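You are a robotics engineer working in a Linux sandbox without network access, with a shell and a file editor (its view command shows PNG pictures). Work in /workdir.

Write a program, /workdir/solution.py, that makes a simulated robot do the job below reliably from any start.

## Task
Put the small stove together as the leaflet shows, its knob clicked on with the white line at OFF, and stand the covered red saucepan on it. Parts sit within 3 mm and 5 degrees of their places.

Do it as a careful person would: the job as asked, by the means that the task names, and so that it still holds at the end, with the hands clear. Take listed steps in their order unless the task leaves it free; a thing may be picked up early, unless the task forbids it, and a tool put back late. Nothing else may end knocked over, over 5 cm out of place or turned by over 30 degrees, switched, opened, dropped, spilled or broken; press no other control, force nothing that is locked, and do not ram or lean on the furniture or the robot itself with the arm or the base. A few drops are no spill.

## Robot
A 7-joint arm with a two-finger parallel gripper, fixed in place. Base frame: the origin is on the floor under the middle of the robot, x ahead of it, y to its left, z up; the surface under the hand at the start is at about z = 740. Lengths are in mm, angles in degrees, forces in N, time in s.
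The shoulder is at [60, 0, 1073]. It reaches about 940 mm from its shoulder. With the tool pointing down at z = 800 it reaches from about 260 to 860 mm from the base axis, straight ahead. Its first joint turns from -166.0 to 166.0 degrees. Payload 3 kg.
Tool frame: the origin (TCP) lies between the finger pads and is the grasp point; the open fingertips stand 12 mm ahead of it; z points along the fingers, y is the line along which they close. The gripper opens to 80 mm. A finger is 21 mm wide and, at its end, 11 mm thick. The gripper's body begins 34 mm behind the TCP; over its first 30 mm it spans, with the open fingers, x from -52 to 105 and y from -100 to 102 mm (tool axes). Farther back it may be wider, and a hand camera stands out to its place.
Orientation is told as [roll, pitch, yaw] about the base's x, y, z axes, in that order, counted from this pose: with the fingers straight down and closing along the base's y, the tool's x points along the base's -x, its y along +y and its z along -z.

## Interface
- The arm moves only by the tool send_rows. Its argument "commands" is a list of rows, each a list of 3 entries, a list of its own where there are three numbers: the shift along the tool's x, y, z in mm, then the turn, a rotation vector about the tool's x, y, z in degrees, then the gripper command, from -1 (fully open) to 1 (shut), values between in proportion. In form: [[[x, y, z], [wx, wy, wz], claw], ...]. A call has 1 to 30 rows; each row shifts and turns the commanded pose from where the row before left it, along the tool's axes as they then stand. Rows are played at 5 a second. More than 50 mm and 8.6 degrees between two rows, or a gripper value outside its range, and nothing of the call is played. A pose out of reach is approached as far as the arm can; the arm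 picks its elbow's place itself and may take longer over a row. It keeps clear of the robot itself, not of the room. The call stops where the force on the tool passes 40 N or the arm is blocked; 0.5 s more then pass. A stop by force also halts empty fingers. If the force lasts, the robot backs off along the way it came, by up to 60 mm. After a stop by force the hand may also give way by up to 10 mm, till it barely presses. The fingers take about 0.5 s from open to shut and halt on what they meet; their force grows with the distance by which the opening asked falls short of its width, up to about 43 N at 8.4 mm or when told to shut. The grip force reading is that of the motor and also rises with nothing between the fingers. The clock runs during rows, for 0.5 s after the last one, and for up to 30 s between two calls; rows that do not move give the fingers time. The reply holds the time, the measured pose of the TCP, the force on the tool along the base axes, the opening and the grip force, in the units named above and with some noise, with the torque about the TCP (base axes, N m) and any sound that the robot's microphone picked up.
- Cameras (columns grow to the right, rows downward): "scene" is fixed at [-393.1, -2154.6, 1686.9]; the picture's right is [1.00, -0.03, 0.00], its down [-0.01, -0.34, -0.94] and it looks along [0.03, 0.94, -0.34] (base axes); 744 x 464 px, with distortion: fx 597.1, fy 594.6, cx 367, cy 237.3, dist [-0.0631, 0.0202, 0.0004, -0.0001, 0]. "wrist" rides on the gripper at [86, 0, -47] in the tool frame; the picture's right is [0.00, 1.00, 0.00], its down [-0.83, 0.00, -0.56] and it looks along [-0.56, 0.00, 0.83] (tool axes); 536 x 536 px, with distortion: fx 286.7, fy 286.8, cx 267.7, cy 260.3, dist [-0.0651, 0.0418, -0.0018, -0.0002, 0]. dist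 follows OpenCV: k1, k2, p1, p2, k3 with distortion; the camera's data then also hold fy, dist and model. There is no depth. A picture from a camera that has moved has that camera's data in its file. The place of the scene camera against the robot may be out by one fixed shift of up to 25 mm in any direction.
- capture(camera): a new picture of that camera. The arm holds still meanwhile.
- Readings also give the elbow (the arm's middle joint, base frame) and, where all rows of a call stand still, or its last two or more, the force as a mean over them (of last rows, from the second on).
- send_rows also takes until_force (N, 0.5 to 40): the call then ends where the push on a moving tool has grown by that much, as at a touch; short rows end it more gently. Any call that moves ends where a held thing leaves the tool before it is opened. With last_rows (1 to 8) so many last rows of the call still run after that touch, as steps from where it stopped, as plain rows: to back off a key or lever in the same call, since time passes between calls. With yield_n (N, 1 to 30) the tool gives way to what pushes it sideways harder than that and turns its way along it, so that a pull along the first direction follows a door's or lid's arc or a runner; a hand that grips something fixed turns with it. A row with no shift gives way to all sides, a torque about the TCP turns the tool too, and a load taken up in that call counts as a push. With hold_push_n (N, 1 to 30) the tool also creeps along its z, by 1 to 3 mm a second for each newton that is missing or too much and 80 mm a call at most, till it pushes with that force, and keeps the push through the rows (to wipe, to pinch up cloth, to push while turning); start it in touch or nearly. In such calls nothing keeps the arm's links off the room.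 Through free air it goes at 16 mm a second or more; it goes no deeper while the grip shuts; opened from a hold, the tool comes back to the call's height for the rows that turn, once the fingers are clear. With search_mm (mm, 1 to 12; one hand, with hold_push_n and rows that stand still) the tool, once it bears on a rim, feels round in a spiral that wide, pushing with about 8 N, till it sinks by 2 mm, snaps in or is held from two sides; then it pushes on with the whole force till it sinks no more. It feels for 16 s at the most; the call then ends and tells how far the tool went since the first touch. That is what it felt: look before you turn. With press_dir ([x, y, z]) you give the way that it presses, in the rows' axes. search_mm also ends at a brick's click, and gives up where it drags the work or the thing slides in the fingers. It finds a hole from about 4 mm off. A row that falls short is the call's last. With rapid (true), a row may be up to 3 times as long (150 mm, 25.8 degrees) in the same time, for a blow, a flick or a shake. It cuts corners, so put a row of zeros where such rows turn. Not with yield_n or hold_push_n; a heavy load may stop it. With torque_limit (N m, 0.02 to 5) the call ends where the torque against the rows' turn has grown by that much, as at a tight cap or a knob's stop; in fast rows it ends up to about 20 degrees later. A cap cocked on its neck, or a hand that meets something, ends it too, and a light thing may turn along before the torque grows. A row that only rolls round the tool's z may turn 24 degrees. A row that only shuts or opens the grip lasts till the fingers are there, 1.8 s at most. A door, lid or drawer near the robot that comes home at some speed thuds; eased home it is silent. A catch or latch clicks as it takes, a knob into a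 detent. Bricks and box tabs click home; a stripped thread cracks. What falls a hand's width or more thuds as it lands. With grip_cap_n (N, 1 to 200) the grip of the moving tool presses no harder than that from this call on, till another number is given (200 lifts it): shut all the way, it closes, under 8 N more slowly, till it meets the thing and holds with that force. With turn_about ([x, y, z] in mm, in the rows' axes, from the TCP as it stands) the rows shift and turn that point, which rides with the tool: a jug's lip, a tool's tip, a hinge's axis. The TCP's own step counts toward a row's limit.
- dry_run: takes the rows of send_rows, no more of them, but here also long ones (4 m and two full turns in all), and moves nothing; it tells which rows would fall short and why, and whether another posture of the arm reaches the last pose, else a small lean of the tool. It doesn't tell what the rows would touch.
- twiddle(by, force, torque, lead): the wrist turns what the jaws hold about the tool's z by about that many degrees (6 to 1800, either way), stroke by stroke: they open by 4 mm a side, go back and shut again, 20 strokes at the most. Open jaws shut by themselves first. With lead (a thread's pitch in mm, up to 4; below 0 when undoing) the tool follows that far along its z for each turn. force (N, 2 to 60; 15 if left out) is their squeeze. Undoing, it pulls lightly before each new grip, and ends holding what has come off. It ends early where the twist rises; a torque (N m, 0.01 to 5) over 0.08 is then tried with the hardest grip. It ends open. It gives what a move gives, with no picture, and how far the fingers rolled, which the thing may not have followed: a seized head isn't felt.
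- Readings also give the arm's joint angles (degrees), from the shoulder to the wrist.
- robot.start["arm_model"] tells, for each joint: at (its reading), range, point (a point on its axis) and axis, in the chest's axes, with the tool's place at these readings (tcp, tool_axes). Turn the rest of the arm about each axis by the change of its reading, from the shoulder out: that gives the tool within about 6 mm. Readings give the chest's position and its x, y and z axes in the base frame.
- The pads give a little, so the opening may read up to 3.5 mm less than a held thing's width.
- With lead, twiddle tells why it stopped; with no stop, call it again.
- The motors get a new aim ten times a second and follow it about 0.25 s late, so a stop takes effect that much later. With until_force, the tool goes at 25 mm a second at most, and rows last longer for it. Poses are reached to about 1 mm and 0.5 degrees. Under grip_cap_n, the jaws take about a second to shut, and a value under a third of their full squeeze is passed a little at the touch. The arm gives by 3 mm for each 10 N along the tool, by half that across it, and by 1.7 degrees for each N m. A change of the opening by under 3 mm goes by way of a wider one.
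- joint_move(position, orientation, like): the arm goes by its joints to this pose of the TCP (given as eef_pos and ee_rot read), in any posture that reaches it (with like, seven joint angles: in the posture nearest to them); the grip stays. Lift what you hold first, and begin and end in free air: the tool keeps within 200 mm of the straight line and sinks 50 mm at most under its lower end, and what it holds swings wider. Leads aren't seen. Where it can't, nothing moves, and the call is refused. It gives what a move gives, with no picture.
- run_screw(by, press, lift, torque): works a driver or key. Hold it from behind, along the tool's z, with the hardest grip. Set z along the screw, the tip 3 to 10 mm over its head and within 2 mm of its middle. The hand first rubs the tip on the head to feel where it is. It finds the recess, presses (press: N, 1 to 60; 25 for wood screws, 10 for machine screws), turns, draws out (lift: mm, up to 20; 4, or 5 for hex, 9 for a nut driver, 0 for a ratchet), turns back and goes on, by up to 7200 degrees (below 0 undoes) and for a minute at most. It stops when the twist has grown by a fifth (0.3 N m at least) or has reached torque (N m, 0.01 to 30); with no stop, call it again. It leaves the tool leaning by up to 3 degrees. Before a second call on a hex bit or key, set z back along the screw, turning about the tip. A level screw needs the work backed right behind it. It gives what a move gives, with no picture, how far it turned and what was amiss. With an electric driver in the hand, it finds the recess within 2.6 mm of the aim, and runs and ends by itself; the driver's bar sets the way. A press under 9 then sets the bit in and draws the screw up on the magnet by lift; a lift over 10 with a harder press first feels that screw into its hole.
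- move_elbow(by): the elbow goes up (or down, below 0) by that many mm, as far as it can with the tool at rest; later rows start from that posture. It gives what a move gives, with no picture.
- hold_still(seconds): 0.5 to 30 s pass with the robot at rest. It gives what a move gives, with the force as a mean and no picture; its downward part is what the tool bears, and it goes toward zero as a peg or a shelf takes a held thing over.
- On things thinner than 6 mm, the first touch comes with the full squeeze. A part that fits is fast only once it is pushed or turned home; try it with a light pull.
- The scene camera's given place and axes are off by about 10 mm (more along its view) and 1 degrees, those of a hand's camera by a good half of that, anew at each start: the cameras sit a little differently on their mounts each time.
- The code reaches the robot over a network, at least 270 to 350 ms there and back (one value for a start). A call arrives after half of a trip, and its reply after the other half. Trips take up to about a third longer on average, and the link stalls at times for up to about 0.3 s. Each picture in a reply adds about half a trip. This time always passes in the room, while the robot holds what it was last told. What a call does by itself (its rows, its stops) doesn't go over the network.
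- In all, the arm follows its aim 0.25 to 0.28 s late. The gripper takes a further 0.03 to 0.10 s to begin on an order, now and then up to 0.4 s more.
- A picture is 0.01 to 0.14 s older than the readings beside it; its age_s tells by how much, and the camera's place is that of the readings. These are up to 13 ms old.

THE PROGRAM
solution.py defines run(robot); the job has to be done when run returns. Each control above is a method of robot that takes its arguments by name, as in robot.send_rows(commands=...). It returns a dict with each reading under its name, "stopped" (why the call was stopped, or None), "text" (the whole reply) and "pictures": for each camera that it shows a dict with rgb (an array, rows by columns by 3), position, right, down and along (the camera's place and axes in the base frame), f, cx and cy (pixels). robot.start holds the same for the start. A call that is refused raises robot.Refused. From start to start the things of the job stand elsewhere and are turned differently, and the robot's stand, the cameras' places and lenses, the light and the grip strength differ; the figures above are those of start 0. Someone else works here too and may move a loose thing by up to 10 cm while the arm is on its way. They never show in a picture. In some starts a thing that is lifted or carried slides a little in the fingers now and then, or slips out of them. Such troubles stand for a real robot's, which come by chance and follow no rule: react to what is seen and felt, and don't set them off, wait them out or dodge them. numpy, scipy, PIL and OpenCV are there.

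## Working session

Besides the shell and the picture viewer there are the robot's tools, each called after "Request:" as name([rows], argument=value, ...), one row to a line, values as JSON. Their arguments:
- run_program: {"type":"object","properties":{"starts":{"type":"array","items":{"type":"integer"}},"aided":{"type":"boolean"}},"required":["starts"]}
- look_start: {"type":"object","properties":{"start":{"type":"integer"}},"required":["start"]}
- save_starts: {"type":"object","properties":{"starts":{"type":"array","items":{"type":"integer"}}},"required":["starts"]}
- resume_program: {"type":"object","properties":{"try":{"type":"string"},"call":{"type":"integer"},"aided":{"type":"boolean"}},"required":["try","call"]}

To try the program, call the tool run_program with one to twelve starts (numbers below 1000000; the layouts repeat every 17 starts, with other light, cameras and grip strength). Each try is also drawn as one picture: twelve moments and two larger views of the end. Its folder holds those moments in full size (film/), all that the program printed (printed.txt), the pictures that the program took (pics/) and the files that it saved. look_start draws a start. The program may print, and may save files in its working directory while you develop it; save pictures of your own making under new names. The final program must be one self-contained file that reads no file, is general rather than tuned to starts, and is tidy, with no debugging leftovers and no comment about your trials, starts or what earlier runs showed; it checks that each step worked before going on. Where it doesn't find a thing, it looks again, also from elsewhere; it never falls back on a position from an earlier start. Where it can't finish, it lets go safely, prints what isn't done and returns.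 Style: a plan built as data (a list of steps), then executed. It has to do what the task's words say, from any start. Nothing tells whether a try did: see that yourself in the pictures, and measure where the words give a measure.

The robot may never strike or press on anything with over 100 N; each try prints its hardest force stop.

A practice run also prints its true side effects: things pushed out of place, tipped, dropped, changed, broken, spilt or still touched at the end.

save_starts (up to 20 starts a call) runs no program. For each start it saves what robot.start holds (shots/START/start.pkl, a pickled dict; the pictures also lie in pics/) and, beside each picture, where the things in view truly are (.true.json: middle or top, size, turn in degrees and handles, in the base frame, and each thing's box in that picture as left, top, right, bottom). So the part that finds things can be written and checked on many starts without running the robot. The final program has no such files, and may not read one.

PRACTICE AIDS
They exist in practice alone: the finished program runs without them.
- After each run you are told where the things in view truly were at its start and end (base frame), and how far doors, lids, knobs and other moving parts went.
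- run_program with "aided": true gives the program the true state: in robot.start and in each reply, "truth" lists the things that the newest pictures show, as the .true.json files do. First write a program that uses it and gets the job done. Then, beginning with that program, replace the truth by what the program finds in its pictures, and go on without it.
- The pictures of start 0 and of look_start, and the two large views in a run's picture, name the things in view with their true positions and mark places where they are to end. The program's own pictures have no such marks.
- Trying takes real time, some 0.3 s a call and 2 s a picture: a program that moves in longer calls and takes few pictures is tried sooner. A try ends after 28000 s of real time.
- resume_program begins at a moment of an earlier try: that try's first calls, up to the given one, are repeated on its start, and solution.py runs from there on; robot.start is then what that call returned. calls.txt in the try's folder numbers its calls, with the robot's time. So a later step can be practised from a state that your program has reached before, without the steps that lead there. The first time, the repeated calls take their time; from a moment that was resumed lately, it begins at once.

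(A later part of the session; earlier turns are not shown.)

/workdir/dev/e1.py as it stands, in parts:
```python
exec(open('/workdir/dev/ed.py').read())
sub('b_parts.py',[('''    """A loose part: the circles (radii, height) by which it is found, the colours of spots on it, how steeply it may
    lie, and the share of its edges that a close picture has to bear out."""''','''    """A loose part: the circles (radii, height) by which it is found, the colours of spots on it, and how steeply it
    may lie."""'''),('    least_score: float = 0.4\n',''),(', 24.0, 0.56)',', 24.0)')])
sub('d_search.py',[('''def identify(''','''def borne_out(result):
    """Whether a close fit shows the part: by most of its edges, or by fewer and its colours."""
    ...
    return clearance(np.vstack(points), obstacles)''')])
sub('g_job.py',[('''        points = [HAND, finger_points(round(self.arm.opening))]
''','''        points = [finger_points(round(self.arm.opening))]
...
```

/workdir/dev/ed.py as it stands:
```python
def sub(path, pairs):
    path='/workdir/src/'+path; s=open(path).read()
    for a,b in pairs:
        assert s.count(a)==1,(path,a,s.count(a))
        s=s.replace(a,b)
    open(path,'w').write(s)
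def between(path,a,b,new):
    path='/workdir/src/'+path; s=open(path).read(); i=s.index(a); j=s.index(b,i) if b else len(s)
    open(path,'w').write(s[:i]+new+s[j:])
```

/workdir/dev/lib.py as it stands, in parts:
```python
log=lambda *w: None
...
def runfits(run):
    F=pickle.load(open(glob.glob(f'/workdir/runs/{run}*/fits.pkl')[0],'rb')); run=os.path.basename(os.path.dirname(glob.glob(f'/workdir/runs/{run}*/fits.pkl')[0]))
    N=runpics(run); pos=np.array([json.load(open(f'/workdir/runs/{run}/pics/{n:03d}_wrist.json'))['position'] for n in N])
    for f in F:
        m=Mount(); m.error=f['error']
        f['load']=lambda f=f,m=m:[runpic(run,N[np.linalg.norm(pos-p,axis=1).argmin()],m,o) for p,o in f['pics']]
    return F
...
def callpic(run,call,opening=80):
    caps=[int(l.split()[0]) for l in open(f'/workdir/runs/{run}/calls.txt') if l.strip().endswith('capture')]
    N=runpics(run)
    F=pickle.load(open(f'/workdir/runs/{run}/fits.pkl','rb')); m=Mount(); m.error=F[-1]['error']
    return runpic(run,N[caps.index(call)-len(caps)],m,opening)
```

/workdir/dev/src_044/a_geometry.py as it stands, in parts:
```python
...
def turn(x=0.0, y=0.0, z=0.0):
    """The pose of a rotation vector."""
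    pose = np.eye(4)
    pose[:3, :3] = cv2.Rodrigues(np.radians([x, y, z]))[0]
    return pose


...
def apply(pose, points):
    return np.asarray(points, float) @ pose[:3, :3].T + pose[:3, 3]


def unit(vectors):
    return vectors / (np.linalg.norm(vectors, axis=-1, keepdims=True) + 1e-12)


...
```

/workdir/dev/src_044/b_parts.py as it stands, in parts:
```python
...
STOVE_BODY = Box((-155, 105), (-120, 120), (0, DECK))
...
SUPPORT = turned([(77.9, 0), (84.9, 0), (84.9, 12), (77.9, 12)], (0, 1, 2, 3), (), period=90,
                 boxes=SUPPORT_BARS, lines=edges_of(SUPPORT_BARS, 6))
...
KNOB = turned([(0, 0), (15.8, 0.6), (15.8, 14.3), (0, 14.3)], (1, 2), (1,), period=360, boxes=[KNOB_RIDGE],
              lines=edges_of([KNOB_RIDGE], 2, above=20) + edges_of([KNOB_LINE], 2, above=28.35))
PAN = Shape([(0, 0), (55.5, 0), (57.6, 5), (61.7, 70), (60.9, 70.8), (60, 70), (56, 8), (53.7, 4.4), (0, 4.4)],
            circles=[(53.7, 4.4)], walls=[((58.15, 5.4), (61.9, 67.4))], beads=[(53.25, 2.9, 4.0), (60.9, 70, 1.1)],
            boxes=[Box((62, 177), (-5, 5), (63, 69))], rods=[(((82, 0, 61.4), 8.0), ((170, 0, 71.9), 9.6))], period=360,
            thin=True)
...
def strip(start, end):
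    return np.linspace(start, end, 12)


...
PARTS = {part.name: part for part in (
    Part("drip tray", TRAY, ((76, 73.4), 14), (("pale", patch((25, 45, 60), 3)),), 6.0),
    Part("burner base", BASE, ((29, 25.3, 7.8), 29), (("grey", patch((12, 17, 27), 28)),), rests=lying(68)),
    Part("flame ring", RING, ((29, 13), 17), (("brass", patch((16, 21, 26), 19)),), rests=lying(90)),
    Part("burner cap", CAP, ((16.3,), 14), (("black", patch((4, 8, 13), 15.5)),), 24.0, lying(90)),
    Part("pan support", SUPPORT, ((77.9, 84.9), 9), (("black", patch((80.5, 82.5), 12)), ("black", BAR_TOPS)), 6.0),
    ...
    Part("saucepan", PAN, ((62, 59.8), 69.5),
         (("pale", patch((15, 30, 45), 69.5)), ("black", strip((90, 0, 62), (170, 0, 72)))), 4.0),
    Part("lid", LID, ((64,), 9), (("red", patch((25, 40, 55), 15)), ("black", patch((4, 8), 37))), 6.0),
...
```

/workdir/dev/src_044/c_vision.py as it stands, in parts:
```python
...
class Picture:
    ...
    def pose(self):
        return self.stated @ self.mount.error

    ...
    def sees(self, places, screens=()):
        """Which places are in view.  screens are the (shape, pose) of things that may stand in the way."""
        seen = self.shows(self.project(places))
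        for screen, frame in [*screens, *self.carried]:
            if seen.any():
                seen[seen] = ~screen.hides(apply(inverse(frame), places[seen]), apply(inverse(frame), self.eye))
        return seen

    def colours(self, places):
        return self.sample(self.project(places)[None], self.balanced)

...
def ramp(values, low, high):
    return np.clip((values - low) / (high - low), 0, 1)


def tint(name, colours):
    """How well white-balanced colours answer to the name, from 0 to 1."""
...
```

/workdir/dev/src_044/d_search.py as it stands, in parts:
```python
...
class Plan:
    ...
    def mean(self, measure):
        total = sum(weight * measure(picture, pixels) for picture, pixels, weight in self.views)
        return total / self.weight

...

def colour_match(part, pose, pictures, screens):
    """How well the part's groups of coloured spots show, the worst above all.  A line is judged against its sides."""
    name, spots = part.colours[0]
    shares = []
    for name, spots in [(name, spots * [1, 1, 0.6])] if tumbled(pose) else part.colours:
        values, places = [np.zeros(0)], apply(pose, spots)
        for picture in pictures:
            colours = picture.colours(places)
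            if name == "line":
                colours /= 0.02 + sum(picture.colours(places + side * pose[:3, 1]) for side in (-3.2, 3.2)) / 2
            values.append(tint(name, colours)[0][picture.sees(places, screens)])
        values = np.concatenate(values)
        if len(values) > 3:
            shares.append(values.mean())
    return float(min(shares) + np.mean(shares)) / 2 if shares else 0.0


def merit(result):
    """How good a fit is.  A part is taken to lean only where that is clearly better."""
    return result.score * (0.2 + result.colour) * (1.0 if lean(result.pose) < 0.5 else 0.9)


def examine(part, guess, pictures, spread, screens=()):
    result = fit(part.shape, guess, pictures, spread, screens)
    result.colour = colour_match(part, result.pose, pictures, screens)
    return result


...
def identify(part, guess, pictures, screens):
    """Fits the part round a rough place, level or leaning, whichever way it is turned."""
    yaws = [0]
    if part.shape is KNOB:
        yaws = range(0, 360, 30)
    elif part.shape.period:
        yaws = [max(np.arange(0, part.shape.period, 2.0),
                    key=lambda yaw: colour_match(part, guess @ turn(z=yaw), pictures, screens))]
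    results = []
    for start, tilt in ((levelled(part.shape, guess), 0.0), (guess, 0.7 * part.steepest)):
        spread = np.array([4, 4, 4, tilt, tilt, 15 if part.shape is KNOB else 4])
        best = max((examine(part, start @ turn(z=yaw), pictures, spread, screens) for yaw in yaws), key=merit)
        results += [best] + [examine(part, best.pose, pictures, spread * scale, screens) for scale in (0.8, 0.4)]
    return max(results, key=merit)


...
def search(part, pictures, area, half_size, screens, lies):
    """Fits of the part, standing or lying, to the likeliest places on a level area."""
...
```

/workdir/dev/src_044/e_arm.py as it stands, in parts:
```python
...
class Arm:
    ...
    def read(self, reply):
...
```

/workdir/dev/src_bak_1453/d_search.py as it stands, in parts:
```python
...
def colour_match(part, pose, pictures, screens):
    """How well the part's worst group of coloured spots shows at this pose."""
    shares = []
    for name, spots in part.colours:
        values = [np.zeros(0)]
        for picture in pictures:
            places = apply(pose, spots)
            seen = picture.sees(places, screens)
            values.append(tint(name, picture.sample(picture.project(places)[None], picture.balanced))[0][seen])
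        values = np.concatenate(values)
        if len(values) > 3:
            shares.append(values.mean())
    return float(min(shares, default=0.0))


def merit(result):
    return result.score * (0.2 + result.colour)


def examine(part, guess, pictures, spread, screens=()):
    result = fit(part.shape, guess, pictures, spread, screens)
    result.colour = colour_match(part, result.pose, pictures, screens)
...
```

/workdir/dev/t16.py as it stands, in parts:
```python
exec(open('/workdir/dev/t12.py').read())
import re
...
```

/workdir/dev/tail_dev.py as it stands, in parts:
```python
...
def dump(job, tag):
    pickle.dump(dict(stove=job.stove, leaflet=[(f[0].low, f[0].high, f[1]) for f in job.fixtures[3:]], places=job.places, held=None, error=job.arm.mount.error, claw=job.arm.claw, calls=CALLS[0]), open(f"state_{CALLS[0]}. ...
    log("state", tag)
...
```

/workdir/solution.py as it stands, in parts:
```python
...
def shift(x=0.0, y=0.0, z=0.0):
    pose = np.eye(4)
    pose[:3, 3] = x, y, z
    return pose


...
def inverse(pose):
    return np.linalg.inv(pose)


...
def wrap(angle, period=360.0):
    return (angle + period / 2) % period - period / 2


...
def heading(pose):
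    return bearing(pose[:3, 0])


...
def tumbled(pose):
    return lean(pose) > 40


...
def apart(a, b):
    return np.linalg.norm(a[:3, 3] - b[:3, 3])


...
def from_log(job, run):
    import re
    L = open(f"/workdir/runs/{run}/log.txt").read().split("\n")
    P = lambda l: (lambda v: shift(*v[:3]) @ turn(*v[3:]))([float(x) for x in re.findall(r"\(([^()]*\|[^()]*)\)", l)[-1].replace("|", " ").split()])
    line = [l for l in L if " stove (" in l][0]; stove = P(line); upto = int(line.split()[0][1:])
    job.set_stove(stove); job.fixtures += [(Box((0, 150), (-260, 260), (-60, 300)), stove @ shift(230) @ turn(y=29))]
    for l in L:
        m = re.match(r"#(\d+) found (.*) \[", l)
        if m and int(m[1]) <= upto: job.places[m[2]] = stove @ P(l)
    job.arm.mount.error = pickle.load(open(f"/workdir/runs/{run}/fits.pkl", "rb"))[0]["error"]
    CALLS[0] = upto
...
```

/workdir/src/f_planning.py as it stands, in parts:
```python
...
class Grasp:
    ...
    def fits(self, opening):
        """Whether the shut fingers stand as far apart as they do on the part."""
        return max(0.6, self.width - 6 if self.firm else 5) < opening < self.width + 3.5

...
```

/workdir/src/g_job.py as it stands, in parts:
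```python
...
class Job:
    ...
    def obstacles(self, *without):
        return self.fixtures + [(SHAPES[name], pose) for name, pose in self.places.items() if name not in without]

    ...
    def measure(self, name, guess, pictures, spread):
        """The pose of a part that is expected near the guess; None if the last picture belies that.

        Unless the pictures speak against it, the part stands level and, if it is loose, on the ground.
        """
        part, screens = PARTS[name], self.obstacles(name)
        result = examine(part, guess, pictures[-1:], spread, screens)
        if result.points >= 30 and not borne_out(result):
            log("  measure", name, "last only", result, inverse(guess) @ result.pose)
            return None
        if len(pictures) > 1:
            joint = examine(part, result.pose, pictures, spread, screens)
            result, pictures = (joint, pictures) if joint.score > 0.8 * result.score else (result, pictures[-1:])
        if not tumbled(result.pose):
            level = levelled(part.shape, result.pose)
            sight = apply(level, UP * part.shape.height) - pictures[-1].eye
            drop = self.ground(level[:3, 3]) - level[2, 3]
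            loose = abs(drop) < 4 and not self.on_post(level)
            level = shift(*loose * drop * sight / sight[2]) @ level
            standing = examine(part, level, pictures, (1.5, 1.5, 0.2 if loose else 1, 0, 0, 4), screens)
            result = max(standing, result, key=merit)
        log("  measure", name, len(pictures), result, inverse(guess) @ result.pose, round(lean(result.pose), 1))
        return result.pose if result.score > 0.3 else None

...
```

Request:
run_program(starts=[105,111,112,113,114,115,116,117,118], aided=true)

```text
start 105: the program ran to its end; ended at 903 s after 465 calls; force stops 0; side effects: none; picture: runs/045_start105/film.png
truly, at the start (base frame, mm): small steel stove middle [482.0, 429.0, 794.0], turned -46.0 degrees; drip tray middle [254.0, 540.0, 753.0], turned 134.0 degrees; burner base middle [799.0, 156.0, 760.0], turned -143.0 degrees; brass flame ring middle [712.0, 481.0, 753.0], turned 126.0 degrees; burner cap middle [187.0, 624.0, 754.0], turned -40.0 degrees; small pan support middle [335.0, 757.0, 778.0], turned 138.0 degrees; red saucepan middle [608.0, 179.0, 787.0], turned -46.0 degrees; red saucepan lid middle [737.0, 326.0, 764.0], turned -144.0 degrees
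truly, at the end (base frame, mm): small steel stove middle [482.0, 429.0, 794.0], turned -46.0 degrees; drip tray middle [491.0, 454.0, 828.0], turned 87.0 degrees; burner base middle [493.0, 453.0, 840.0], turned 150.0 degrees; brass flame ring middle [493.0, 453.0, 859.0], turned 50.0 degrees; small pan support middle [491.0, 453.0, 853.0], turned 134.0 degrees; red saucepan middle [531.0, 411.0, 926.0], turned -50.0 degrees; red saucepan lid middle [493.0, 455.0, 967.0], turned -130.0 degrees; stove knob middle [462.0, 309.0, 837.0], turned -46.0 degrees; white work board middle [471.0, 433.0, 743.0], turned -46.0 degrees
#69 TROUBLE the drip tray is not where it was
#220 TROUBLE the pan support has left the fingers
#367 TROUBLE the arm was stopped: stopped in row 8: the held thing left the tool; the commanded pose is now the measured one
The stove is put together and the covered saucepan stands on it.
cpu 164
tray 1.9/0 | base 0.4/0 | ring 0.4/0 | cap 0.9/0 | support 1.7/0/0d | knob 0.9/0/0d | saucepan 2.5/0/-164d | lid 1.8/0

start 111: the program ran to its end; ended at 625 s after 340 calls; force stops 0; side effects: none; picture: runs/045_start111/film.png
truly, at the start (base frame, mm): small steel stove middle [477.0, -35.0, 794.0], turned -91.0 degrees; drip tray middle [374.0, 232.0, 753.0], turned -167.0 degrees; burner base middle [496.0, -249.0, 761.0], turned -85.0 degrees; brass flame ring middle [667.0, -479.0, 750.0], turned -22.0 degrees; burner cap middle [300.0, 390.0, 754.0], turned -134.0 degrees; small pan support middle [595.0, 334.0, 778.0], turned 88.0 degrees; red saucepan middle [348.0, -378.0, 787.0], turned -78.0 degrees; red saucepan lid middle [623.0, -278.0, 764.0], turned 73.0 degrees; stove knob middle [627.0, 153.0, 760.0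], turned -74.0 degrees; white work board middle [472.0, -25.0, 743.0], turned -91.0 degrees
truly, at the end (base frame, mm): small steel stove middle [477.0, -35.0, 794.0], turned -91.0 degrees; drip tray middle [502.0, -24.0, 828.0], turned 148.0 degrees; burner base middle [503.0, -26.0, 840.0], turned -101.0 degrees; brass flame ring middle [502.0, -25.0, 859.0], turned -83.0 degrees; small pan support middle [502.0, -25.0, 853.0], turned 89.0 degrees; red saucepan middle [521.0, 28.0, 926.0], turned 70.0 degrees; red saucepan lid middle [503.0, -25.0, 967.0], turned 103.0 degrees; stove knob middle [378.0, -106.0, 837.0], turned -93.0 degrees; white work board middle [472.0, -25.0, 743.0], turned -91.0 degrees
The stove is put together and the covered saucepan stands on it.
cpu 113
tray 1.5/0 | base 1.4/0 | ring 0.5/0 | cap 1.4/0 | support 0.5/0/0d | knob 1.0/0/-2d | saucepan 1.2/0/1d | lid 1.4/0

start 112: the program ran to its end; ended at 743 s after 387 calls; force stops 0; side effects: none; picture: runs/045_start112/film.png
truly, at the start (base frame, mm): small steel stove middle [409.0, 421.0, 794.0], turned -45.0 degrees; drip tray middle [168.0, 511.0, 753.0], turned 45.0 degrees; burner base middle [741.0, 136.0, 755.0], turned 85.0 degrees; brass flame ring middle [824.0, 252.0, 754.0], turned -91.0 degrees; burner cap middle [14.0, 567.0, 754.0], turned 61.0 degrees; small pan support middle [223.0, 752.0, 778.0], turned -175.0 degrees; red saucepan middle [538.0, 172.0, 787.0], turned -45.0 degrees; red saucepan lid middle [619.0, 331.0, 764.0], turned 135.0 degrees
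truly, at the end (base frame, mm): small steel stove middle [409.0, 421.0, 794.0], turned -45.0 degrees; drip tray middle [420.0, 446.0, 828.0], turned -30.0 degrees; burner base middle [419.0, 445.0, 840.0], turned 129.0 degrees; brass flame ring middle [419.0, 445.0, 859.0], turned -166.0 degrees; small pan support middle [420.0, 446.0, 853.0], turned 135.0 degrees; red saucepan middle [396.0, 497.0, 926.0], turned 114.0 degrees; red saucepan lid middle [420.0, 444.0, 967.0], turned -120.0 degrees; stove knob middle [390.0, 301.0, 837.0], turned -46.0 degrees; white work board middle [399.0, 424.0, 743.0], turned -45.0 degrees
The stove is put together and the covered saucepan stands on it.
cpu 155
tray 1.0/0 | base 0.5/0 | ring 0.5/0 | cap 0.5/0 | support 1.0/0/0d | knob 0.6/0/-1d | saucepan 1.4/0/-1d | lid 1.6/0

start 113: the program ran to its end; ended at 612 s after 337 calls; force stops 0; side effects: none; picture: runs/045_start113/film.png
truly, at the start (base frame, mm): small steel stove middle [383.0, 453.0, 794.0], turned -43.0 degrees; drip tray middle [173.0, 555.0, 753.0], turned -47.0 degrees; burner base middle [715.0, 186.0, 759.0], turned -25.0 degrees; brass flame ring middle [752.0, 307.0, 756.0], turned 72.0 degrees; burner cap middle [362.0, 760.0, 748.0], turned -138.0 degrees; small pan support middle [132.0, 807.0, 778.0], turned 46.0 degrees; red saucepan middle [520.0, 208.0, 787.0], turned -43.0 degrees; red saucepan lid middle [584.0, 349.0, 764.0], turned 133.0 degrees; stove knob middle [328.0, 681.0, 760.0], turned -138.0 degrees; white work board middle [372.0, 456.0, 743.0], turned -43.0 degrees
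truly, at the end (base frame, mm): small steel stove middle [383.0, 452.0, 794.0], turned -43.0 degrees; drip tray middle [392.0, 478.0, 828.0], turned -88.0 degrees; burner base middle [393.0, 478.0, 840.0], turned 22.0 degrees; brass flame ring middle [394.0, 478.0, 859.0], turned 90.0 degrees; small pan support middle [392.0, 477.0, 853.0], turned 47.0 degrees; red saucepan middle [367.0, 528.0, 926.0], turned 117.0 degrees; red saucepan lid middle [393.0, 477.0, 967.0], turned -119.0 degrees; stove knob middle [369.0, 332.0, 837.0], turned -42.0 degrees; white work board middle [372.0, 456.0, 743.0], turned -43.0 degrees
The stove is put together and the covered saucepan stands on it.
cpu 101
tray 1.3/0 | base 1.4/0 | ring 2.0/0 | cap 1.4/0 | support 0.5/0/0d | knob 1.3/0/1d | saucepan 1.0/0/0d | lid 0.7/0

start 114: the program ran to its end; ended at 706 s after 398 calls; force stops 0; side effects: none; picture: runs/045_start114/film.png
truly, at the start (base frame, mm): small steel stove middle [489.0, 432.0, 794.0], turned -43.0 degrees; drip tray middle [258.0, 533.0, 753.0], turned 137.0 degrees; burner base middle [795.0, 186.0, 761.0], turned 41.0 degrees; brass flame ring middle [831.0, 312.0, 756.0], turned 164.0 degrees; small pan support middle [336.0, 767.0, 778.0], turned 129.0 degrees; red saucepan middle [625.0, 186.0, 787.0], turned -43.0 degrees; red saucepan lid middle [702.0, 348.0, 764.0], turned 137.0 degrees
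truly, at the end (base frame, mm): small steel stove middle [489.0, 432.0, 794.0], turned -43.0 degrees; drip tray middle [498.0, 457.0, 828.0], turned 81.0 degrees; burner base middle [499.0, 456.0, 840.0], turned 58.0 degrees; brass flame ring middle [500.0, 456.0, 859.0], turned 46.0 degrees; small pan support middle [498.0, 458.0, 853.0], turned 137.0 degrees; red saucepan middle [470.0, 508.0, 926.0], turned 119.0 degrees; red saucepan lid middle [499.0, 458.0, 967.0], turned -117.0 degrees; stove knob middle [474.0, 311.0, 837.0], turned -43.0 degrees; white work board middle [479.0, 435.0, 743.0], turned -43.0 degrees
The stove is put together and the covered saucepan stands on it.
cpu 122
tray 0.5/0 | base 1.0/0 | ring 1.8/0 | cap 1.8/0 | support 1.3/0/0d | knob 0.5/0/0d | saucepan 0.6/0/2d | lid 1.4/0

start 115: the program ran to its end; ended at 682 s after 373 calls; force stops 0; side effects: none; picture: runs/045_start115/film.png
truly, at the start (base frame, mm): small steel stove middle [537.0, 8.0, 794.0], turned -90.0 degrees; drip tray middle [452.0, 246.0, 753.0], turned 90.0 degrees; burner base middle [569.0, -430.0, 755.0], turned 30.0 degrees; brass flame ring middle [761.0, -189.0, 750.0], turned -3.0 degrees; burner cap middle [414.0, 479.0, 748.0], turned 158.0 degrees; small pan support middle [661.0, 401.0, 777.0], turned -149.0 degrees; red saucepan middle [452.0, -259.0, 787.0], turned -90.0 degrees; red saucepan lid middle [622.0, -204.0, 764.0], turned 90.0 degrees; stove knob middle [628.0, 181.0, 760.0], turned -84.0 degrees
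truly, at the end (base frame, mm): small steel stove middle [537.0, 8.0, 794.0], turned -90.0 degrees; drip tray middle [561.0, 19.0, 828.0], turned 60.0 degrees; burner base middle [562.0, 17.0, 840.0], turned 75.0 degrees; brass flame ring middle [562.0, 17.0, 859.0], turned 12.0 degrees; small pan support middle [561.0, 19.0, 853.0], turned 180.0 degrees; red saucepan middle [581.0, 71.0, 926.0], turned 69.0 degrees; red saucepan lid middle [561.0, 18.0, 967.0], turned -165.0 degrees; stove knob middle [439.0, -64.0, 837.0], turned -91.0 degrees; white work board middle [532.0, 18.0, 743.0], turned -90.0 degrees
The stove is put together and the covered saucepan stands on it.
cpu 130
tray 1.1/0 | base 1.1/0 | ring 1.1/0 | cap 1.1/0 | support 1.1/0/0d | knob 0.5/0/-1d | saucepan 1.7/0/-1d | lid 0.5/0

start 116: the program ran to its end; ended at 843 s after 446 calls; force stops 0; side effects: none; picture: runs/045_start116/film.png
truly, at the start (base frame, mm): small steel stove middle [537.0, 58.0, 794.0], turned -90.0 degrees; drip tray middle [452.0, 296.0, 753.0], turned 90.0 degrees; burner base middle [539.0, -401.0, 755.0], turned -71.0 degrees; brass flame ring middle [639.0, -378.0, 750.0], turned 170.0 degrees; small pan support middle [689.0, 376.0, 778.0], turned 179.0 degrees; red saucepan middle [452.0, -209.0, 787.0], turned -90.0 degrees; red saucepan lid middle [622.0, -154.0, 764.0], turned 90.0 degrees; stove knob middle [748.0, 74.0, 754.0], turned -21.0 degrees; white work board middle [532.0, 68.0, 743.0], turned -90.0 degrees
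truly, at the end (base frame, mm): small steel stove middle [537.0, 58.0, 794.0], turned -90.0 degrees; drip tray middle [561.0, 69.0, 828.0], turned 43.0 degrees; burner base middle [562.0, 69.0, 840.0], turned -26.0 degrees; brass flame ring middle [563.0, 69.0, 859.0], turned 170.0 degrees; small pan support middle [560.0, 67.0, 853.0], turned -180.0 degrees; red saucepan middle [580.0, 122.0, 926.0], turned 70.0 degrees; red saucepan lid middle [562.0, 67.0, 967.0], turned -165.0 degrees; stove knob middle [439.0, -14.0, 837.0], turned -89.0 degrees; white work board middle [532.0, 68.0, 743.0], turned -90.0 degrees
#177 TROUBLE the arm was stopped: stopped in row 6: the held thing left the tool; the commanded pose is now the measured one
#346 TROUBLE the arm was stopped: stopped in row 8: the held thing left the tool; the commanded pose is now the measured one
The stove is put together and the covered saucepan stands on it.
cpu 170
tray 1.1/0 | base 1.1/0 | ring 1.8/0 | cap 1.8/0 | support 1.8/0/0d | knob 0.5/0/1d | saucepan 1.4/0/0d | lid 1.1/0

start 117: the program ran to its end; ended at 717 s after 421 calls; force stops 0; side effects: none; picture: runs/045_start117/film.png
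truly, at the start (base frame, mm): small steel stove middle [469.0, 356.0, 794.0], turned -45.0 degrees; drip tray middle [194.0, 473.0, 753.0], turned -168.0 degrees; burner base middle [776.0, 99.0, 761.0], turned -178.0 degrees; brass flame ring middle [920.0, 182.0, 750.0], turned 153.0 degrees; small pan support middle [267.0, 734.0, 777.0], turned -18.0 degrees; red saucepan middle [597.0, 107.0, 787.0], turned -45.0 degrees; red saucepan lid middle [733.0, 280.0, 764.0], turned -166.0 degrees; stove knob middle [563.0, 575.0, 754.0], turned -47.0 degrees; white work board middle [458.0, 360.0, 743.0], turned -45.0 degrees
truly, at the end (base frame, mm): small steel stove middle [469.0, 356.0, 794.0], turned -45.0 degrees; drip tray middle [479.0, 380.0, 828.0], turned 131.0 degrees; burner base middle [479.0, 380.0, 840.0], turned -147.0 degrees; brass flame ring middle [479.0, 381.0, 859.0], turned 48.0 degrees; small pan support middle [478.0, 381.0, 853.0], turned -45.0 degrees; red saucepan middle [455.0, 431.0, 926.0], turned 114.0 degrees; red saucepan lid middle [480.0, 379.0, 967.0], turned -139.0 degrees; stove knob middle [450.0, 236.0, 837.0], turned -44.0 degrees; white work board middle [458.0, 360.0, 743.0], turned -45.0 degrees
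#356 TROUBLE the arm was stopped: stopped in row 8: the held thing left the tool; the commanded pose is now the measured one
The stove is put together and the covered saucepan stands on it.
cpu 128
tray 0.5/0 | base 0.5/0 | ring 0.7/0 | cap 1.4/0 | support 1.4/0/0d | knob 0.6/0/1d | saucepan 2.5/0/-1d | lid 1.6/0

start 118: the program ran to its end; ended at 836 s after 429 calls; force stops 0; side effects: none; picture: runs/045_start118/film.png
truly, at the start (base frame, mm): small steel stove middle [485.0, 416.0, 794.0], turned -45.0 degrees; drip tray middle [257.0, 525.0, 753.0], turned 135.0 degrees; burner base middle [748.0, 217.0, 761.0], turned -50.0 degrees; brass flame ring middle [816.0, 128.0, 750.0], turned 121.0 degrees; burner cap middle [138.0, 569.0, 754.0], turned 163.0 degrees; small pan support middle [305.0, 787.0, 777.0], turned 93.0 degrees; red saucepan middle [617.0, 108.0, 787.0], turned -45.0 degrees; red saucepan lid middle [694.0, 325.0, 764.0], turned 135.0 degrees; stove knob middle [625.0, 570.0, 754.0], turned -174.0 degrees
truly, at the end (base frame, mm): small steel stove middle [485.0, 415.0, 794.0], turned -45.0 degrees; drip tray middle [494.0, 441.0, 828.0], turned 74.0 degrees; burner base middle [495.0, 440.0, 840.0], turned -20.0 degrees; brass flame ring middle [495.0, 440.0, 859.0], turned 161.0 degrees; small pan support middle [496.0, 441.0, 853.0], turned 135.0 degrees; red saucepan middle [472.0, 492.0, 926.0], turned 115.0 degrees; red saucepan lid middle [496.0, 441.0, 967.0], turned -120.0 degrees; stove knob middle [466.0, 295.0, 837.0], turned -46.0 degrees; white work board middle [474.0, 419.0, 743.0], turned -45.0 degrees
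#136 TROUBLE the flame ring is not where it was
The stove is put together and the covered saucepan stands on it.
cpu 163
tray 2.0/0 | base 0.7/0 | ring 0.7/0 | cap 0.7/0 | support 1.8/0/0d | knob 0.6/0/-1d | saucepan 1.3/0/0d | lid 1.8/0
```

```bash
cd /workdir; awk '/STEP saucepan/{p=1} p' runs/045_start105/log.txt | grep -E "saucepan|TROUBLE|STEP" | cut -c1-125; cat dev/v.py | head -20
```

```text
#352 STEP saucepan 1
#354 grasp saucepan 1.16 (603.1 268.6 803.8|-3.0 1.0 -35.6) 4.8 True
#356   measure saucepan 1 [s0.83 c0.24 n462] (0.1 -0.6 0.1|-0.4 0.2 -0.0) 0.3
#358   measure saucepan 2 [s0.77 c0.28 n889] (0.1 0.0 -0.0|0.1 -0.1 0.1) 0.2
#364   measure saucepan 3 [s0.72 c0.26 n1151] (0.1 0.1 0.1|0.1 -0.1 0.0) 0.1
#367 TROUBLE the arm was stopped: stopped in row 8: the held thing left the tool; the commanded pose is now the measured one
#381 STEP saucepan 2
#391 found saucepan [s0.76 c1.00 n865] (-27.7 -187.7 -0.2|-0.0 -0.0 45.9)
#393 grasp saucepan 0.15 (605.3 242.0 803.8|3.4 0.0 0.3) 4.8 True
#396   measure saucepan 1 [s0.77 c0.97 n411] (-0.3 0.3 0.1|0.0 0.0 -0.7) 0.0
#398   measure saucepan 2 [s0.75 c0.99 n766] (0.3 0.1 -0.0|0.2 -0.4 -0.1) 0.4
#402   measure saucepan 3 [s0.73 c0.99 n1024] (-0.1 -0.1 0.1|-0.1 0.1 0.2) 0.3
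#406   held saucepan [s0.64 c1.00 n228] (0.1 -0.2 -0.7|-0.1 0.3 0.0)
#410   held saucepan [s0.64 c1.00 n228] (-0.0 0.6 0.2|0.1 -0.0 0.0)
#413   held saucepan [s0.63 c1.00 n228] (-0.0 -0.0 0.0|0.0 -0.0 -0.0)
#415   held saucepan [s0.62 c1.00 n228] (0.0 0.0 0.0|0.0 -0.0 0.0)
#423   measure saucepan 2 [s0.70 c0.23 n794] (-0.3 0.1 -0.9|0.2 -0.2 1.2) 0.3
#423 STEP lid 1
#444   remeasure saucepan [s0.75 c0.00 n336] (0.7 -1.0 0.0|-0.3 -0.1 0.3)
#464   remeasure saucepan [s0.39 c0.00 n326] (-0.1 -0.1 -0.0|0.3 0.1 -0.3)
"""usage: v.py run width cols call... : overlays of the fits made at these calls"""
exec(open('/workdir/dev/lib.py').read())
F=runfits(sys.argv[1]); w=float(sys.argv[2]); cols=int(sys.argv[3]); ims=[]
for c in sys.argv[4:]:
    raw=c.endswith('r'); c=int(c.rstrip('r'))
    f=[f for f in F if f['call']==c][-1]; pose=f['pose'] if f['pose'] is not None else f['guess']; sh=SHAPES[f['name']]
    im=overlay(f['load']()[-1],[] if raw else [(sh,pose)],apply(pose,[0,0,sh.top/2]),w,min(400,1600//cols))
    cv2.putText(im,f"{c} {f['name']} {'' if f['pose'] is not None else 'NONE'}",(3,14),0,.5,(255,255,0),1); ims.append(im)
save(ims,cols)
```

```bash
cd /workdir; python3 dev/v.py 045_start105 420 4 356 396 423 456 2>&1 | tail -3; ls -la pics/a.png; grep -n "measure lid" runs/045_start105/log.txt | tail -2 | cut -c1-60; sed -n 1,40p dev/lib.py | cut -c1-200
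```

```text
    f=[f for f in F if f['call']==c][-1]; pose=f['pose'] if f['pose'] is not None else f['guess']; sh=SHAPES[f['name']]
      ~~~~~~~~~~~~~~~~~~~~~~~~~~~~~~^^^^
IndexError: list index out of range
-rw-r--r-- 1 agent agent 1298984 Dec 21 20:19 pics/a.png
196:#454   measure lid 2 [s0.76 c0.96 n379] (0.4 0.2 -0.3|0.
198:#464   remeasure lid [s0.80 c0.00 n512] (0.1 -0.2 0.0|-0
log=lambda *w: None
import glob,pickle,sys,time
for f in sorted(glob.glob('/workdir/src/[a-y]_*.py')): exec(compile(open(f).read(),f,'exec'))
np.set_printoptions(precision=2,suppress=True,linewidth=200)
def overlay(pic,items,c,w,px=300):
    """crop round world point c, w mm wide, with model edges"""
    u=pic.project(np.array(c,float)); d=np.linalg.norm(pic.eye-c); half=w/2/d*287; s=px/(2*half)
    M=np.array([[-s,0,px/2+s*u[0]],[0,-s,px/2+s*u[1]]])
    im=cv2.warpAffine((255*(pic.rgb/255.)**.7).astype(np.uint8),M,(px,px),flags=cv2.INTER_CUBIC)
    for shape,pose in items:
        pts,_=shape.outline(apply(inverse(pose),pic.eye),w/60)
        q=pic.project(apply(pose,pts)); ok=pic.shows(q)
        for (x,y),o in zip(q@M[:,:2].T+M[:,2],ok): cv2.circle(im,(int(x*16),int(y*16)),14,(0,255,0) if o else (255,0,255),-1,cv2.LINE_AA,4)
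    return im
def save(ims,cols,name='a'):
    ims=list(ims)
    while len(ims)%cols: ims.append(ims[0]*0)
    cv2.imwrite(f'/workdir/pics/{name}.png',np.vstack([np.hstack(ims[i:i+cols]) for i in range(0,len(ims),cols)])[:,:,::-1])
def desc(p): return f"{p[:3,3]} lean {lean(p):.1f} hd {heading(p):.1f}"
import json,os
def runpic(run,n,mount,opening=80):
    f=f'/workdir/runs/{run}/pics/{n:03d}_wrist'
    d=json.load(open(f+'.json')); d['rgb']=cv2.imread(f+'.png')[:,:,::-1]
    return Picture(d,opening,mount)
def runpics(run): return sorted(int(os.path.basename(f)[:-10]) for f in glob.glob(f'/workdir/runs/{run}/pics/*_wrist.png'))
def runmount(f):
    m=Mount(); m.error=pickle.load(open(f,'rb'))['error']; return m
def runfits(run):
    F=pickle.load(open(glob.glob(f'/workdir/runs/{run}*/fits.pkl')[0],'rb')); run=os.path.basename(os.path.dirname(glob.glob(f'/workdir/runs/{run}*/fits.pkl')[0]))
    N=runpics(run); pos=np.array([json.load(open(f'/workdir/runs/{run}/pics/{n:03d}_wrist.json'))['position'] for n in N])
    for f in F:
        m=Mount(); m.error=f['error']
        f['load']=lambda f=f,m=m:[runpic(run,N[np.linalg.norm(pos-p,axis=1).argmin()],m,o) for p,o in f['pics']]
    return F
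def polish(shape,pose,P,spread):
    change=np.zeros(6); spread=np.array(spread,float)*[1,1,1,1,1,bool(shape.period)]
    for blur in (1.2,.8,.8):
        profiles,slopes=edge_profiles(shape,nudged(shape,pose,change),P,(),4.0); rows=np.arange(len(profiles)); ticks=np.arange(profiles.shape[1])*PROFILE_STEP-4
        merit=ridges(profiles,0.1)*np.exp(-0.5*(ticks/blur)**2); index=merit[:,1:-1].argmax(1)+1
        left,top,right=(profiles[rows,index+k] for k in (-1,0,1)); offset=ticks[index]+PROFILE_STEP*((right-left)/(2*(2*top-left-right)+1e-9)).clip(-.5,.5); weight=merit[rows,index]
```

```bash
cd /workdir; python3 dev/v.py 045_start105 420 3 356 396 423 2>&1 | tail -3; sed -n '/def callpic/,$p' dev/lib.py | cut -c1-200 | head -12
```

```text
def callpic(run,call,opening=80):
    caps=[int(l.split()[0]) for l in open(f'/workdir/runs/{run}/calls.txt') if l.strip().endswith('capture')]
    N=runpics(run)
    F=pickle.load(open(f'/workdir/runs/{run}/fits.pkl','rb')); m=Mount(); m.error=F[-1]['error']
    return runpic(run,N[caps.index(call)-len(caps)],m,opening)
```

View /workdir/pics/a.png

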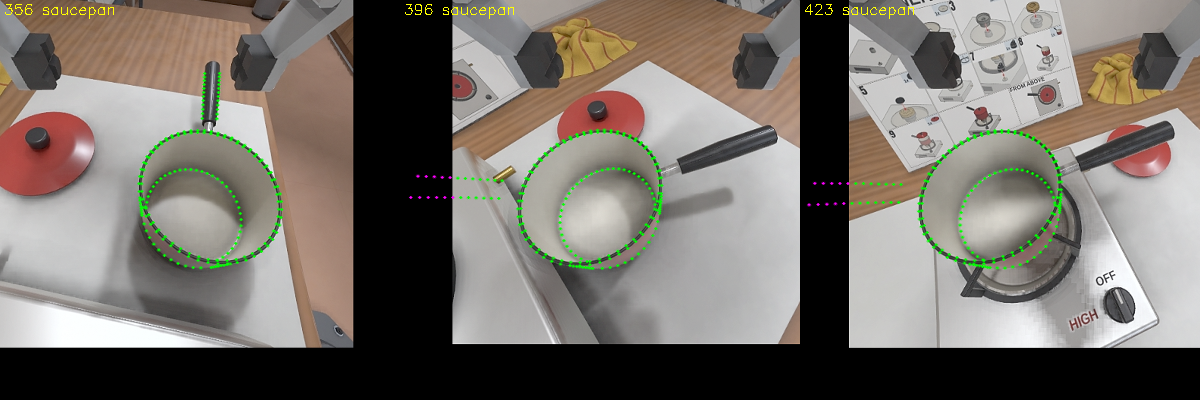

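```bash
cd /workdir; cat > dev/t60.py <<'EOF'
exec(open('/workdir/dev/lib.py').read())
from multiprocessing import Pool
AX=strip((90,0,62.3),(170,0,71.9))
def ev(pose,P):
    out=np.zeros(4)
    for p in P:
        pl=apply(pose,AX); ac=unit(np.cross(pose[:3,0],p.eye-pl)); seen=p.sees(pl)
        C=np.array([p.colours(pl+o*ac)[0] for o in (-13,-6,0,6,13)]); T=C.mean(-1)
        black=tint("black",C[1:4]); inner=T[1:4].min(0); outer=T[[0,4]].min(0)
        fl=np.minimum(T[[0]]/(T[1]+.02),T[[4]]/(T[3]+.02))[0]
        out+=[(black[1]*seen).mean(),(black.max(0)*seen).mean(),(black.max(0)*ramp(outer/(inner+.02),1.1,1.6)*seen).mean(),(black.max(0)*ramp(fl,1.0,1.5)*seen).mean()]
    return out/len(P)
def one(run):
    o=[]
    try: F=runfits(run)
    except Exception: return o
    for f in F:
        if f['name']=='saucepan' and f['pose'] is not None and not (run=='045_start105' and f['call']>380):
            P=f['load'](); Y=np.arange(-180,180,2.); E=np.array([ev(f['pose']@turn(z=y),P) for y in Y])
            o.append((run,f['call'],len(P),E[90],E[abs(Y)>12].max(0),Y[E.argmax(0)]))
    return o
runs=[os.path.basename(r) for r in sorted(glob.glob('/workdir/runs/0[34]*')) if os.path.exists(r+'/fits.pkl') and r[14:17] not in('031','032','033','034')]
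with Pool(4) as pool: R=sum(pool.map(one,runs),[])
pickle.dump(R,open('/tmp/R.pkl','wb'))
T=np.array([r[3] for r in R]); W=np.array([r[4] for r in R]); A=np.array([r[5] for r in R])
print(len(R)); 
for k in range(4): print(k,'true',np.percentile(T[:,k],[0,2,10,50]),'wrong',np.percentile(W[:,k],[50,90,98,100]),'wrong wins',(W[:,k]>=T[:,k]).sum(),'by .15',(W[:,k]>T[:,k]+.15).sum(),'peak err',np.percentile(abs(A[:,k]),[50,90,98]))
for r in sorted(R,key=lambda r:r[3][3]-r[4][3])[:6]: print(r)
EOF
nproc; time python3 dev/t60.py
```

```text
2
159
0 true [0.   0.   0.   0.11] wrong [0.21 0.25 0.4  0.83] wrong wins 102 by .15 46 peak err [2. 2. 2.]
1 true [0.22 0.28 0.52 0.88] wrong [0.25 0.32 0.41 0.83] wrong wins 2 by .15 1 peak err [2.   4.   5.68]
2 true [0.22 0.28 0.48 0.71] wrong [0.15 0.22 0.25 0.27] wrong wins 0 by .15 0 peak err [0. 0. 0.]
3 true [0.22 0.28 0.46 0.69] wrong [0.09 0.12 0.15 0.21] wrong wins 0 by .15 0 peak err [0. 0. 0.]
('030_start26', 363, 2, array([0.29, 0.29, 0.29, 0.29]), array([0.83, 0.83, 0.21, 0.13]), array([114., 112.,   0.,   0.]))
('037_start33', 299, 3, array([0.  , 0.25, 0.25, 0.23]), array([0.08, 0.12, 0.09, 0.06]), array([-2., -4.,  0.,  0.]))
('037_start34', 315, 3, array([0.  , 0.27, 0.25, 0.23]), array([0.1 , 0.17, 0.11, 0.06]), array([-2.,  0.,  0.,  0.]))
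('030_start26', 334, 3, array([0.22, 0.22, 0.22, 0.22]), array([0.14, 0.17, 0.1 , 0.04]), array([0., 6., 0., 0.]))
('037_start34', 337, 2, array([0.32, 0.33, 0.33, 0.33]), array([0.25, 0.33, 0.17, 0.12]), array([-2., -2.,  0.,  0.]))
('045_start118', 359, 3, array([0.  , 0.28, 0.28, 0.28]), array([0.09, 0.11, 0.08, 0.06]), array([-2., -4.,  0.,  0.]))
real	0m27.431s
user	0m50.173s
sys	0m1.150s
```

```bash
cd /workdir; python3 - <<'EOF'
exec(open('/workdir/dev/ed.py').read())
sub('b_parts.py', [('("black", strip((90, 0, 62), (170, 0, 72)))', '("handle", strip((90, 0, 62.3), (170, 0, 71.9)))')])
between('d_search.py', 'def colour_match(', 'def merit(', '''def spot_match(name, spots, pose, picture):
    """How well each spot of a part answers to the name.  A line and a handle are judged against their two sides."""
    places = apply(pose, spots)
    across = unit(np.cross(pose[:3, 0], picture.eye - places))

    def beside(offset):
        return np.vstack([picture.colours(places + side * offset * across) for side in (-1, 1)])

    if name == "handle":
        flanks = beside(6)
        contrast = (beside(13).mean(-1) / (0.02 + flanks.mean(-1))).min(0)
        return tint("black", flanks).max(0) * ramp(contrast, 1.0, 1.5)
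    colours = picture.colours(places)
    if name == "line":
        colours /= 0.02 + sum(picture.colours(places + side * pose[:3, 1]) for side in (-3.2, 3.2)) / 2
    return tint(name, colours)[0]


def colour_match(part, pose, pictures, screens):
    """How well the part's groups of coloured spots show, the worst above all."""
    name, spots = part.colours[0]
    shares = []
    for name, spots in [(name, spots * [1, 1, 0.6])] if tumbled(pose) else part.colours:
        values = [value for picture in pictures
                  for value in spot_match(name, spots, pose, picture)[picture.sees(apply(pose, spots), screens)]]
        if len(values) > 3:
            shares.append(np.mean(values))
    return float(min(shares) + np.mean(shares)) / 2 if shares else 0.0


def headed(part, pose, pictures, screens, margin=0.0):
    """The pose turned to where the part's last group of spots shows best, if that is better by the margin.

    Hidden spots count as absent.
    """
    name, spots = part.colours[-1]

    def showing(option):
        return np.mean([spot_match(name, spots, option, picture) * picture.sees(apply(option, spots), screens)
                        for picture in pictures or ()] or [0.0])

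    best = max((pose @ turn(z=yaw) for yaw in np.arange(0, part.shape.period, 2.0)), key=showing)
    return best if showing(best) > showing(pose) + margin else pose


''')
sub('d_search.py', [
('''    yaws = [0]
    if part.shape is KNOB:
        yaws = range(0, 360, 30)
    elif part.shape.period:
        yaws = [max(np.arange(0, part.shape.period, 2.0),
                    key=lambda yaw: colour_match(part, guess @ turn(z=yaw), pictures, screens))]
''', '''    yaws = range(0, 360, 30) if part.shape is KNOB else [0]
    if pictures and part.shape in (SUPPORT, PAN):
        guess = headed(part, guess, pictures, screens)
'''),
("for picture in pictures or ()] or [0.0])", "for picture in pictures])"),
('''    places = apply(pose, spots)
    across = unit(np.cross(pose[:3, 0], picture.eye - places))

    def beside(offset):
        return np.vstack([picture.colours(places + side * offset * across) for side in (-1, 1)])

    if name == "handle":
        flanks = beside(6)
        contrast = (beside(13).mean(-1) / (0.02 + flanks.mean(-1))).min(0)
        return tint("black", flanks).max(0) * ramp(contrast, 1.0, 1.5)
    colours = picture.colours(places)
    if name == "line":
        colours /= 0.02 + sum(picture.colours(places + side * pose[:3, 1]) for side in (-3.2, 3.2)) / 2
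    return tint(name, colours)[0]
''', '''    places = apply(pose, spots)

    def beside(offset):
        return np.vstack([picture.colours(places + side * offset) for side in (-1, 1)])

    if name == "handle":
        across = unit(np.cross(pose[:3, 0], picture.eye - places))
        flanks, sides = beside(6 * across), beside(13 * across)
        return tint("black", flanks).max(0) * ramp((sides.mean(-1) / (0.02 + flanks.mean(-1))).min(0), 1.0, 1.5)
    colours = picture.colours(places)
    if name == "line":
        colours /= 0.02 + beside(3.2 * pose[:3, 1]).mean(0)
    return tint(name, colours)[0]
'''),
])
sub('g_job.py', [
('''        part, screens = PARTS[name], self.obstacles(name)
        result = examine(part, guess, pictures[-1:], spread, screens)
''', '''        part, screens = PARTS[name], self.obstacles(name)
        if part.shape is PAN:
            guess = headed(part, guess, pictures, screens, 0.22)
        result = examine(part, guess, pictures[-1:], spread, screens)
'''),
])
EOF
dev/mk.sh; awk 'length>120{print FNR": "$0}' solution.py
cat > dev/t61.py <<'EOF'
exec(open('/workdir/dev/t12.py').read()) if 0 else exec(open('/workdir/dev/lib.py').read())
from multiprocessing import Pool
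import re
def one(run):
    o=[]
    L=open(f'/workdir/runs/{run}/log.txt').read().split('\n')
    Pz=lambda l:(lambda v:shift(*v[:3])@turn(*v[3:]))([float(x) for x in re.findall(r'\(([^()]*\|[^()]*)\)',l)[-1].replace('|',' ').split()])
    stove=Pz([l for l in L if ' stove (' in l][0]); scr=[(STOVE_BODY,stove)]
    F=runfits(run)
    for f in F:
        if f['name'] in('saucepan','pan support') and f['pose'] is not None:
            P=f['load'](); part=PARTS[f['name']]; per=part.shape.period
            a=wrap(heading(inverse(f['pose'])@headed(part,f['pose'],P,scr,0.22 if per==360 else 0)),per)
            b=wrap(heading(inverse(f['pose'])@headed(part,f['pose']@turn(z=141),P,scr,0.22 if per==360 else 0)),per)
            o.append((run,f['call'],f['name'],round(a),round(b),round(colour_match(part,f['pose'],P,scr),2)))
    # first search, on the survey pictures
    found=[l for l in L if ' found ' in l][:8]; upto=int(found[0].split()[0][1:])
    caps=[int(l.split()[0]) for l in open(f'/workdir/runs/{run}/calls.txt') if l.strip().endswith('capture')]
    P=[callpic(run,c) for c in caps if c<=upto]
    for name in('saucepan','pan support'):
        l=[l for l in found if f'found {name} ' in l]
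        if l:
            r=max(search(PARTS[name],P,stove@shift(z=-3),(270,600),scr,False),key=merit)
            o.append((run,0,'search '+name,round(wrap(heading(inverse(stove@Pz(l[0]))@r.pose),PARTS[name].shape.period)),round(apart(stove@Pz(l[0]),r.pose)),round(r.colour,2)))
    return o
runs=[os.path.basename(r) for r in sorted(glob.glob('/workdir/runs/0[34]*')) if os.path.exists(r+'/fits.pkl') and r[14:17] not in('031','032','033','034')]
with Pool(2) as pool: R=sum(pool.map(one,runs),[])
for n in sorted({r[2] for r in R}):
    S=[r for r in R if r[2]==n]; print(n,len(S),'colour',np.percentile([r[5] for r in S],[0,5,50]),'off:',[(r[0],r[1],r[3],r[4]) for r in S if abs(r[3])>3 or abs(r[4])>4])
EOF
time python3 dev/t61.py
```

```text
ok
pan support 166 colour [0.86 0.93 0.98] off: []
saucepan 163 colour [0.23 0.75 0.91] off: [('045_start105', 396, -162, -163), ('045_start105', 398, -164, -163), ('045_start105', 402, -164, -163), ('045_start105', 423, -164, -165)]
search pan support 38 colour [0.74 0.76 0.87] off: []
search saucepan 38 colour [0.82 0.94 1.  ] off: []
real	5m45.901s
user	11m9.053s
sys	0m2.774s
```

```bash
cd /workdir; ls; ls runs | tail -5; wc -l src/*.py solution.py; cat dev/mk.sh; cat dev/full.py
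```

```text
__pycache__
all_truth.txt
dev
pics
runs
shots
solution.py
src
start0
045_start114
045_start115
045_start116
045_start117
045_start118
   224 src/a_geometry.py
    88 src/b_parts.py
   305 src/c_vision.py
   231 src/d_search.py
   202 src/e_arm.py
   178 src/f_planning.py
   673 src/g_job.py
    15 src/z_run.py
  1893 solution.py
  3809 total
#!/bin/bash
# usage: dev/mk.sh [experiment file]
cd /workdir
if [ -n "$1" ]; then cat src/[a-z]_*.py dev/tail_dev.py "$@" > solution.py; else cat src/[a-z]_*.py | grep -vE '^\s*log\(' > solution.py; fi
python3 -m py_compile solution.py && echo ok
_lines = []
def log(*words):
    if not words: return
    line = f"#{CALLS[0]} " + " ".join(map(_fmt, words)); _lines.append(line)
    open("log.txt", "w").write("\n".join(_lines) + "\n")
    if words and str(words[0]).startswith("TROUBLE"): print(line[:130])
_run = run
def run(robot):
    _run(Counting(robot)); print("cpu", round(time.process_time()))
    if "small steel stove" in TRUTH:
        st = TRUTH["small steel stove"]; F = shift(*st["centre"][:2], 746) @ turn(z=st["yaw"] + 90) @ shift(24.5, 10, 0); o = []
        for n, back, x, y, z, yaw, per in (("drip tray",0,0,0,828,0,0),("burner base",0,0,0,840,0,0),("brass flame ring",0,0,0,859,0,0),("burner cap",0,0,0,871,0,0),("small pan support",0,0,0,853,0,90),("stove knob",0,-123,-82,837,0,360),("red saucepan",58,0,0,926,160,360),("red saucepan lid",0,0,0,967,0,0)):
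            t = TRUTH.get(n)
            if t is None: o.append("?"); continue
            c = np.array(t["centre"]) - back * turn(z=t["yaw"])[:3, 0]
            o.append(f"{n.split()[-1]} {np.hypot(*(c - apply(F, (x, y, 0)))[:2]):.1f}/{c[2] - z:.0f}" + (f"/{wrap(t['yaw'] - st['yaw'] - yaw, per):.0f}d" if per else "") + (f" TILT{t['tilt']}" if t.get("tilt") else ""))
        print(" | ".join(o))
```

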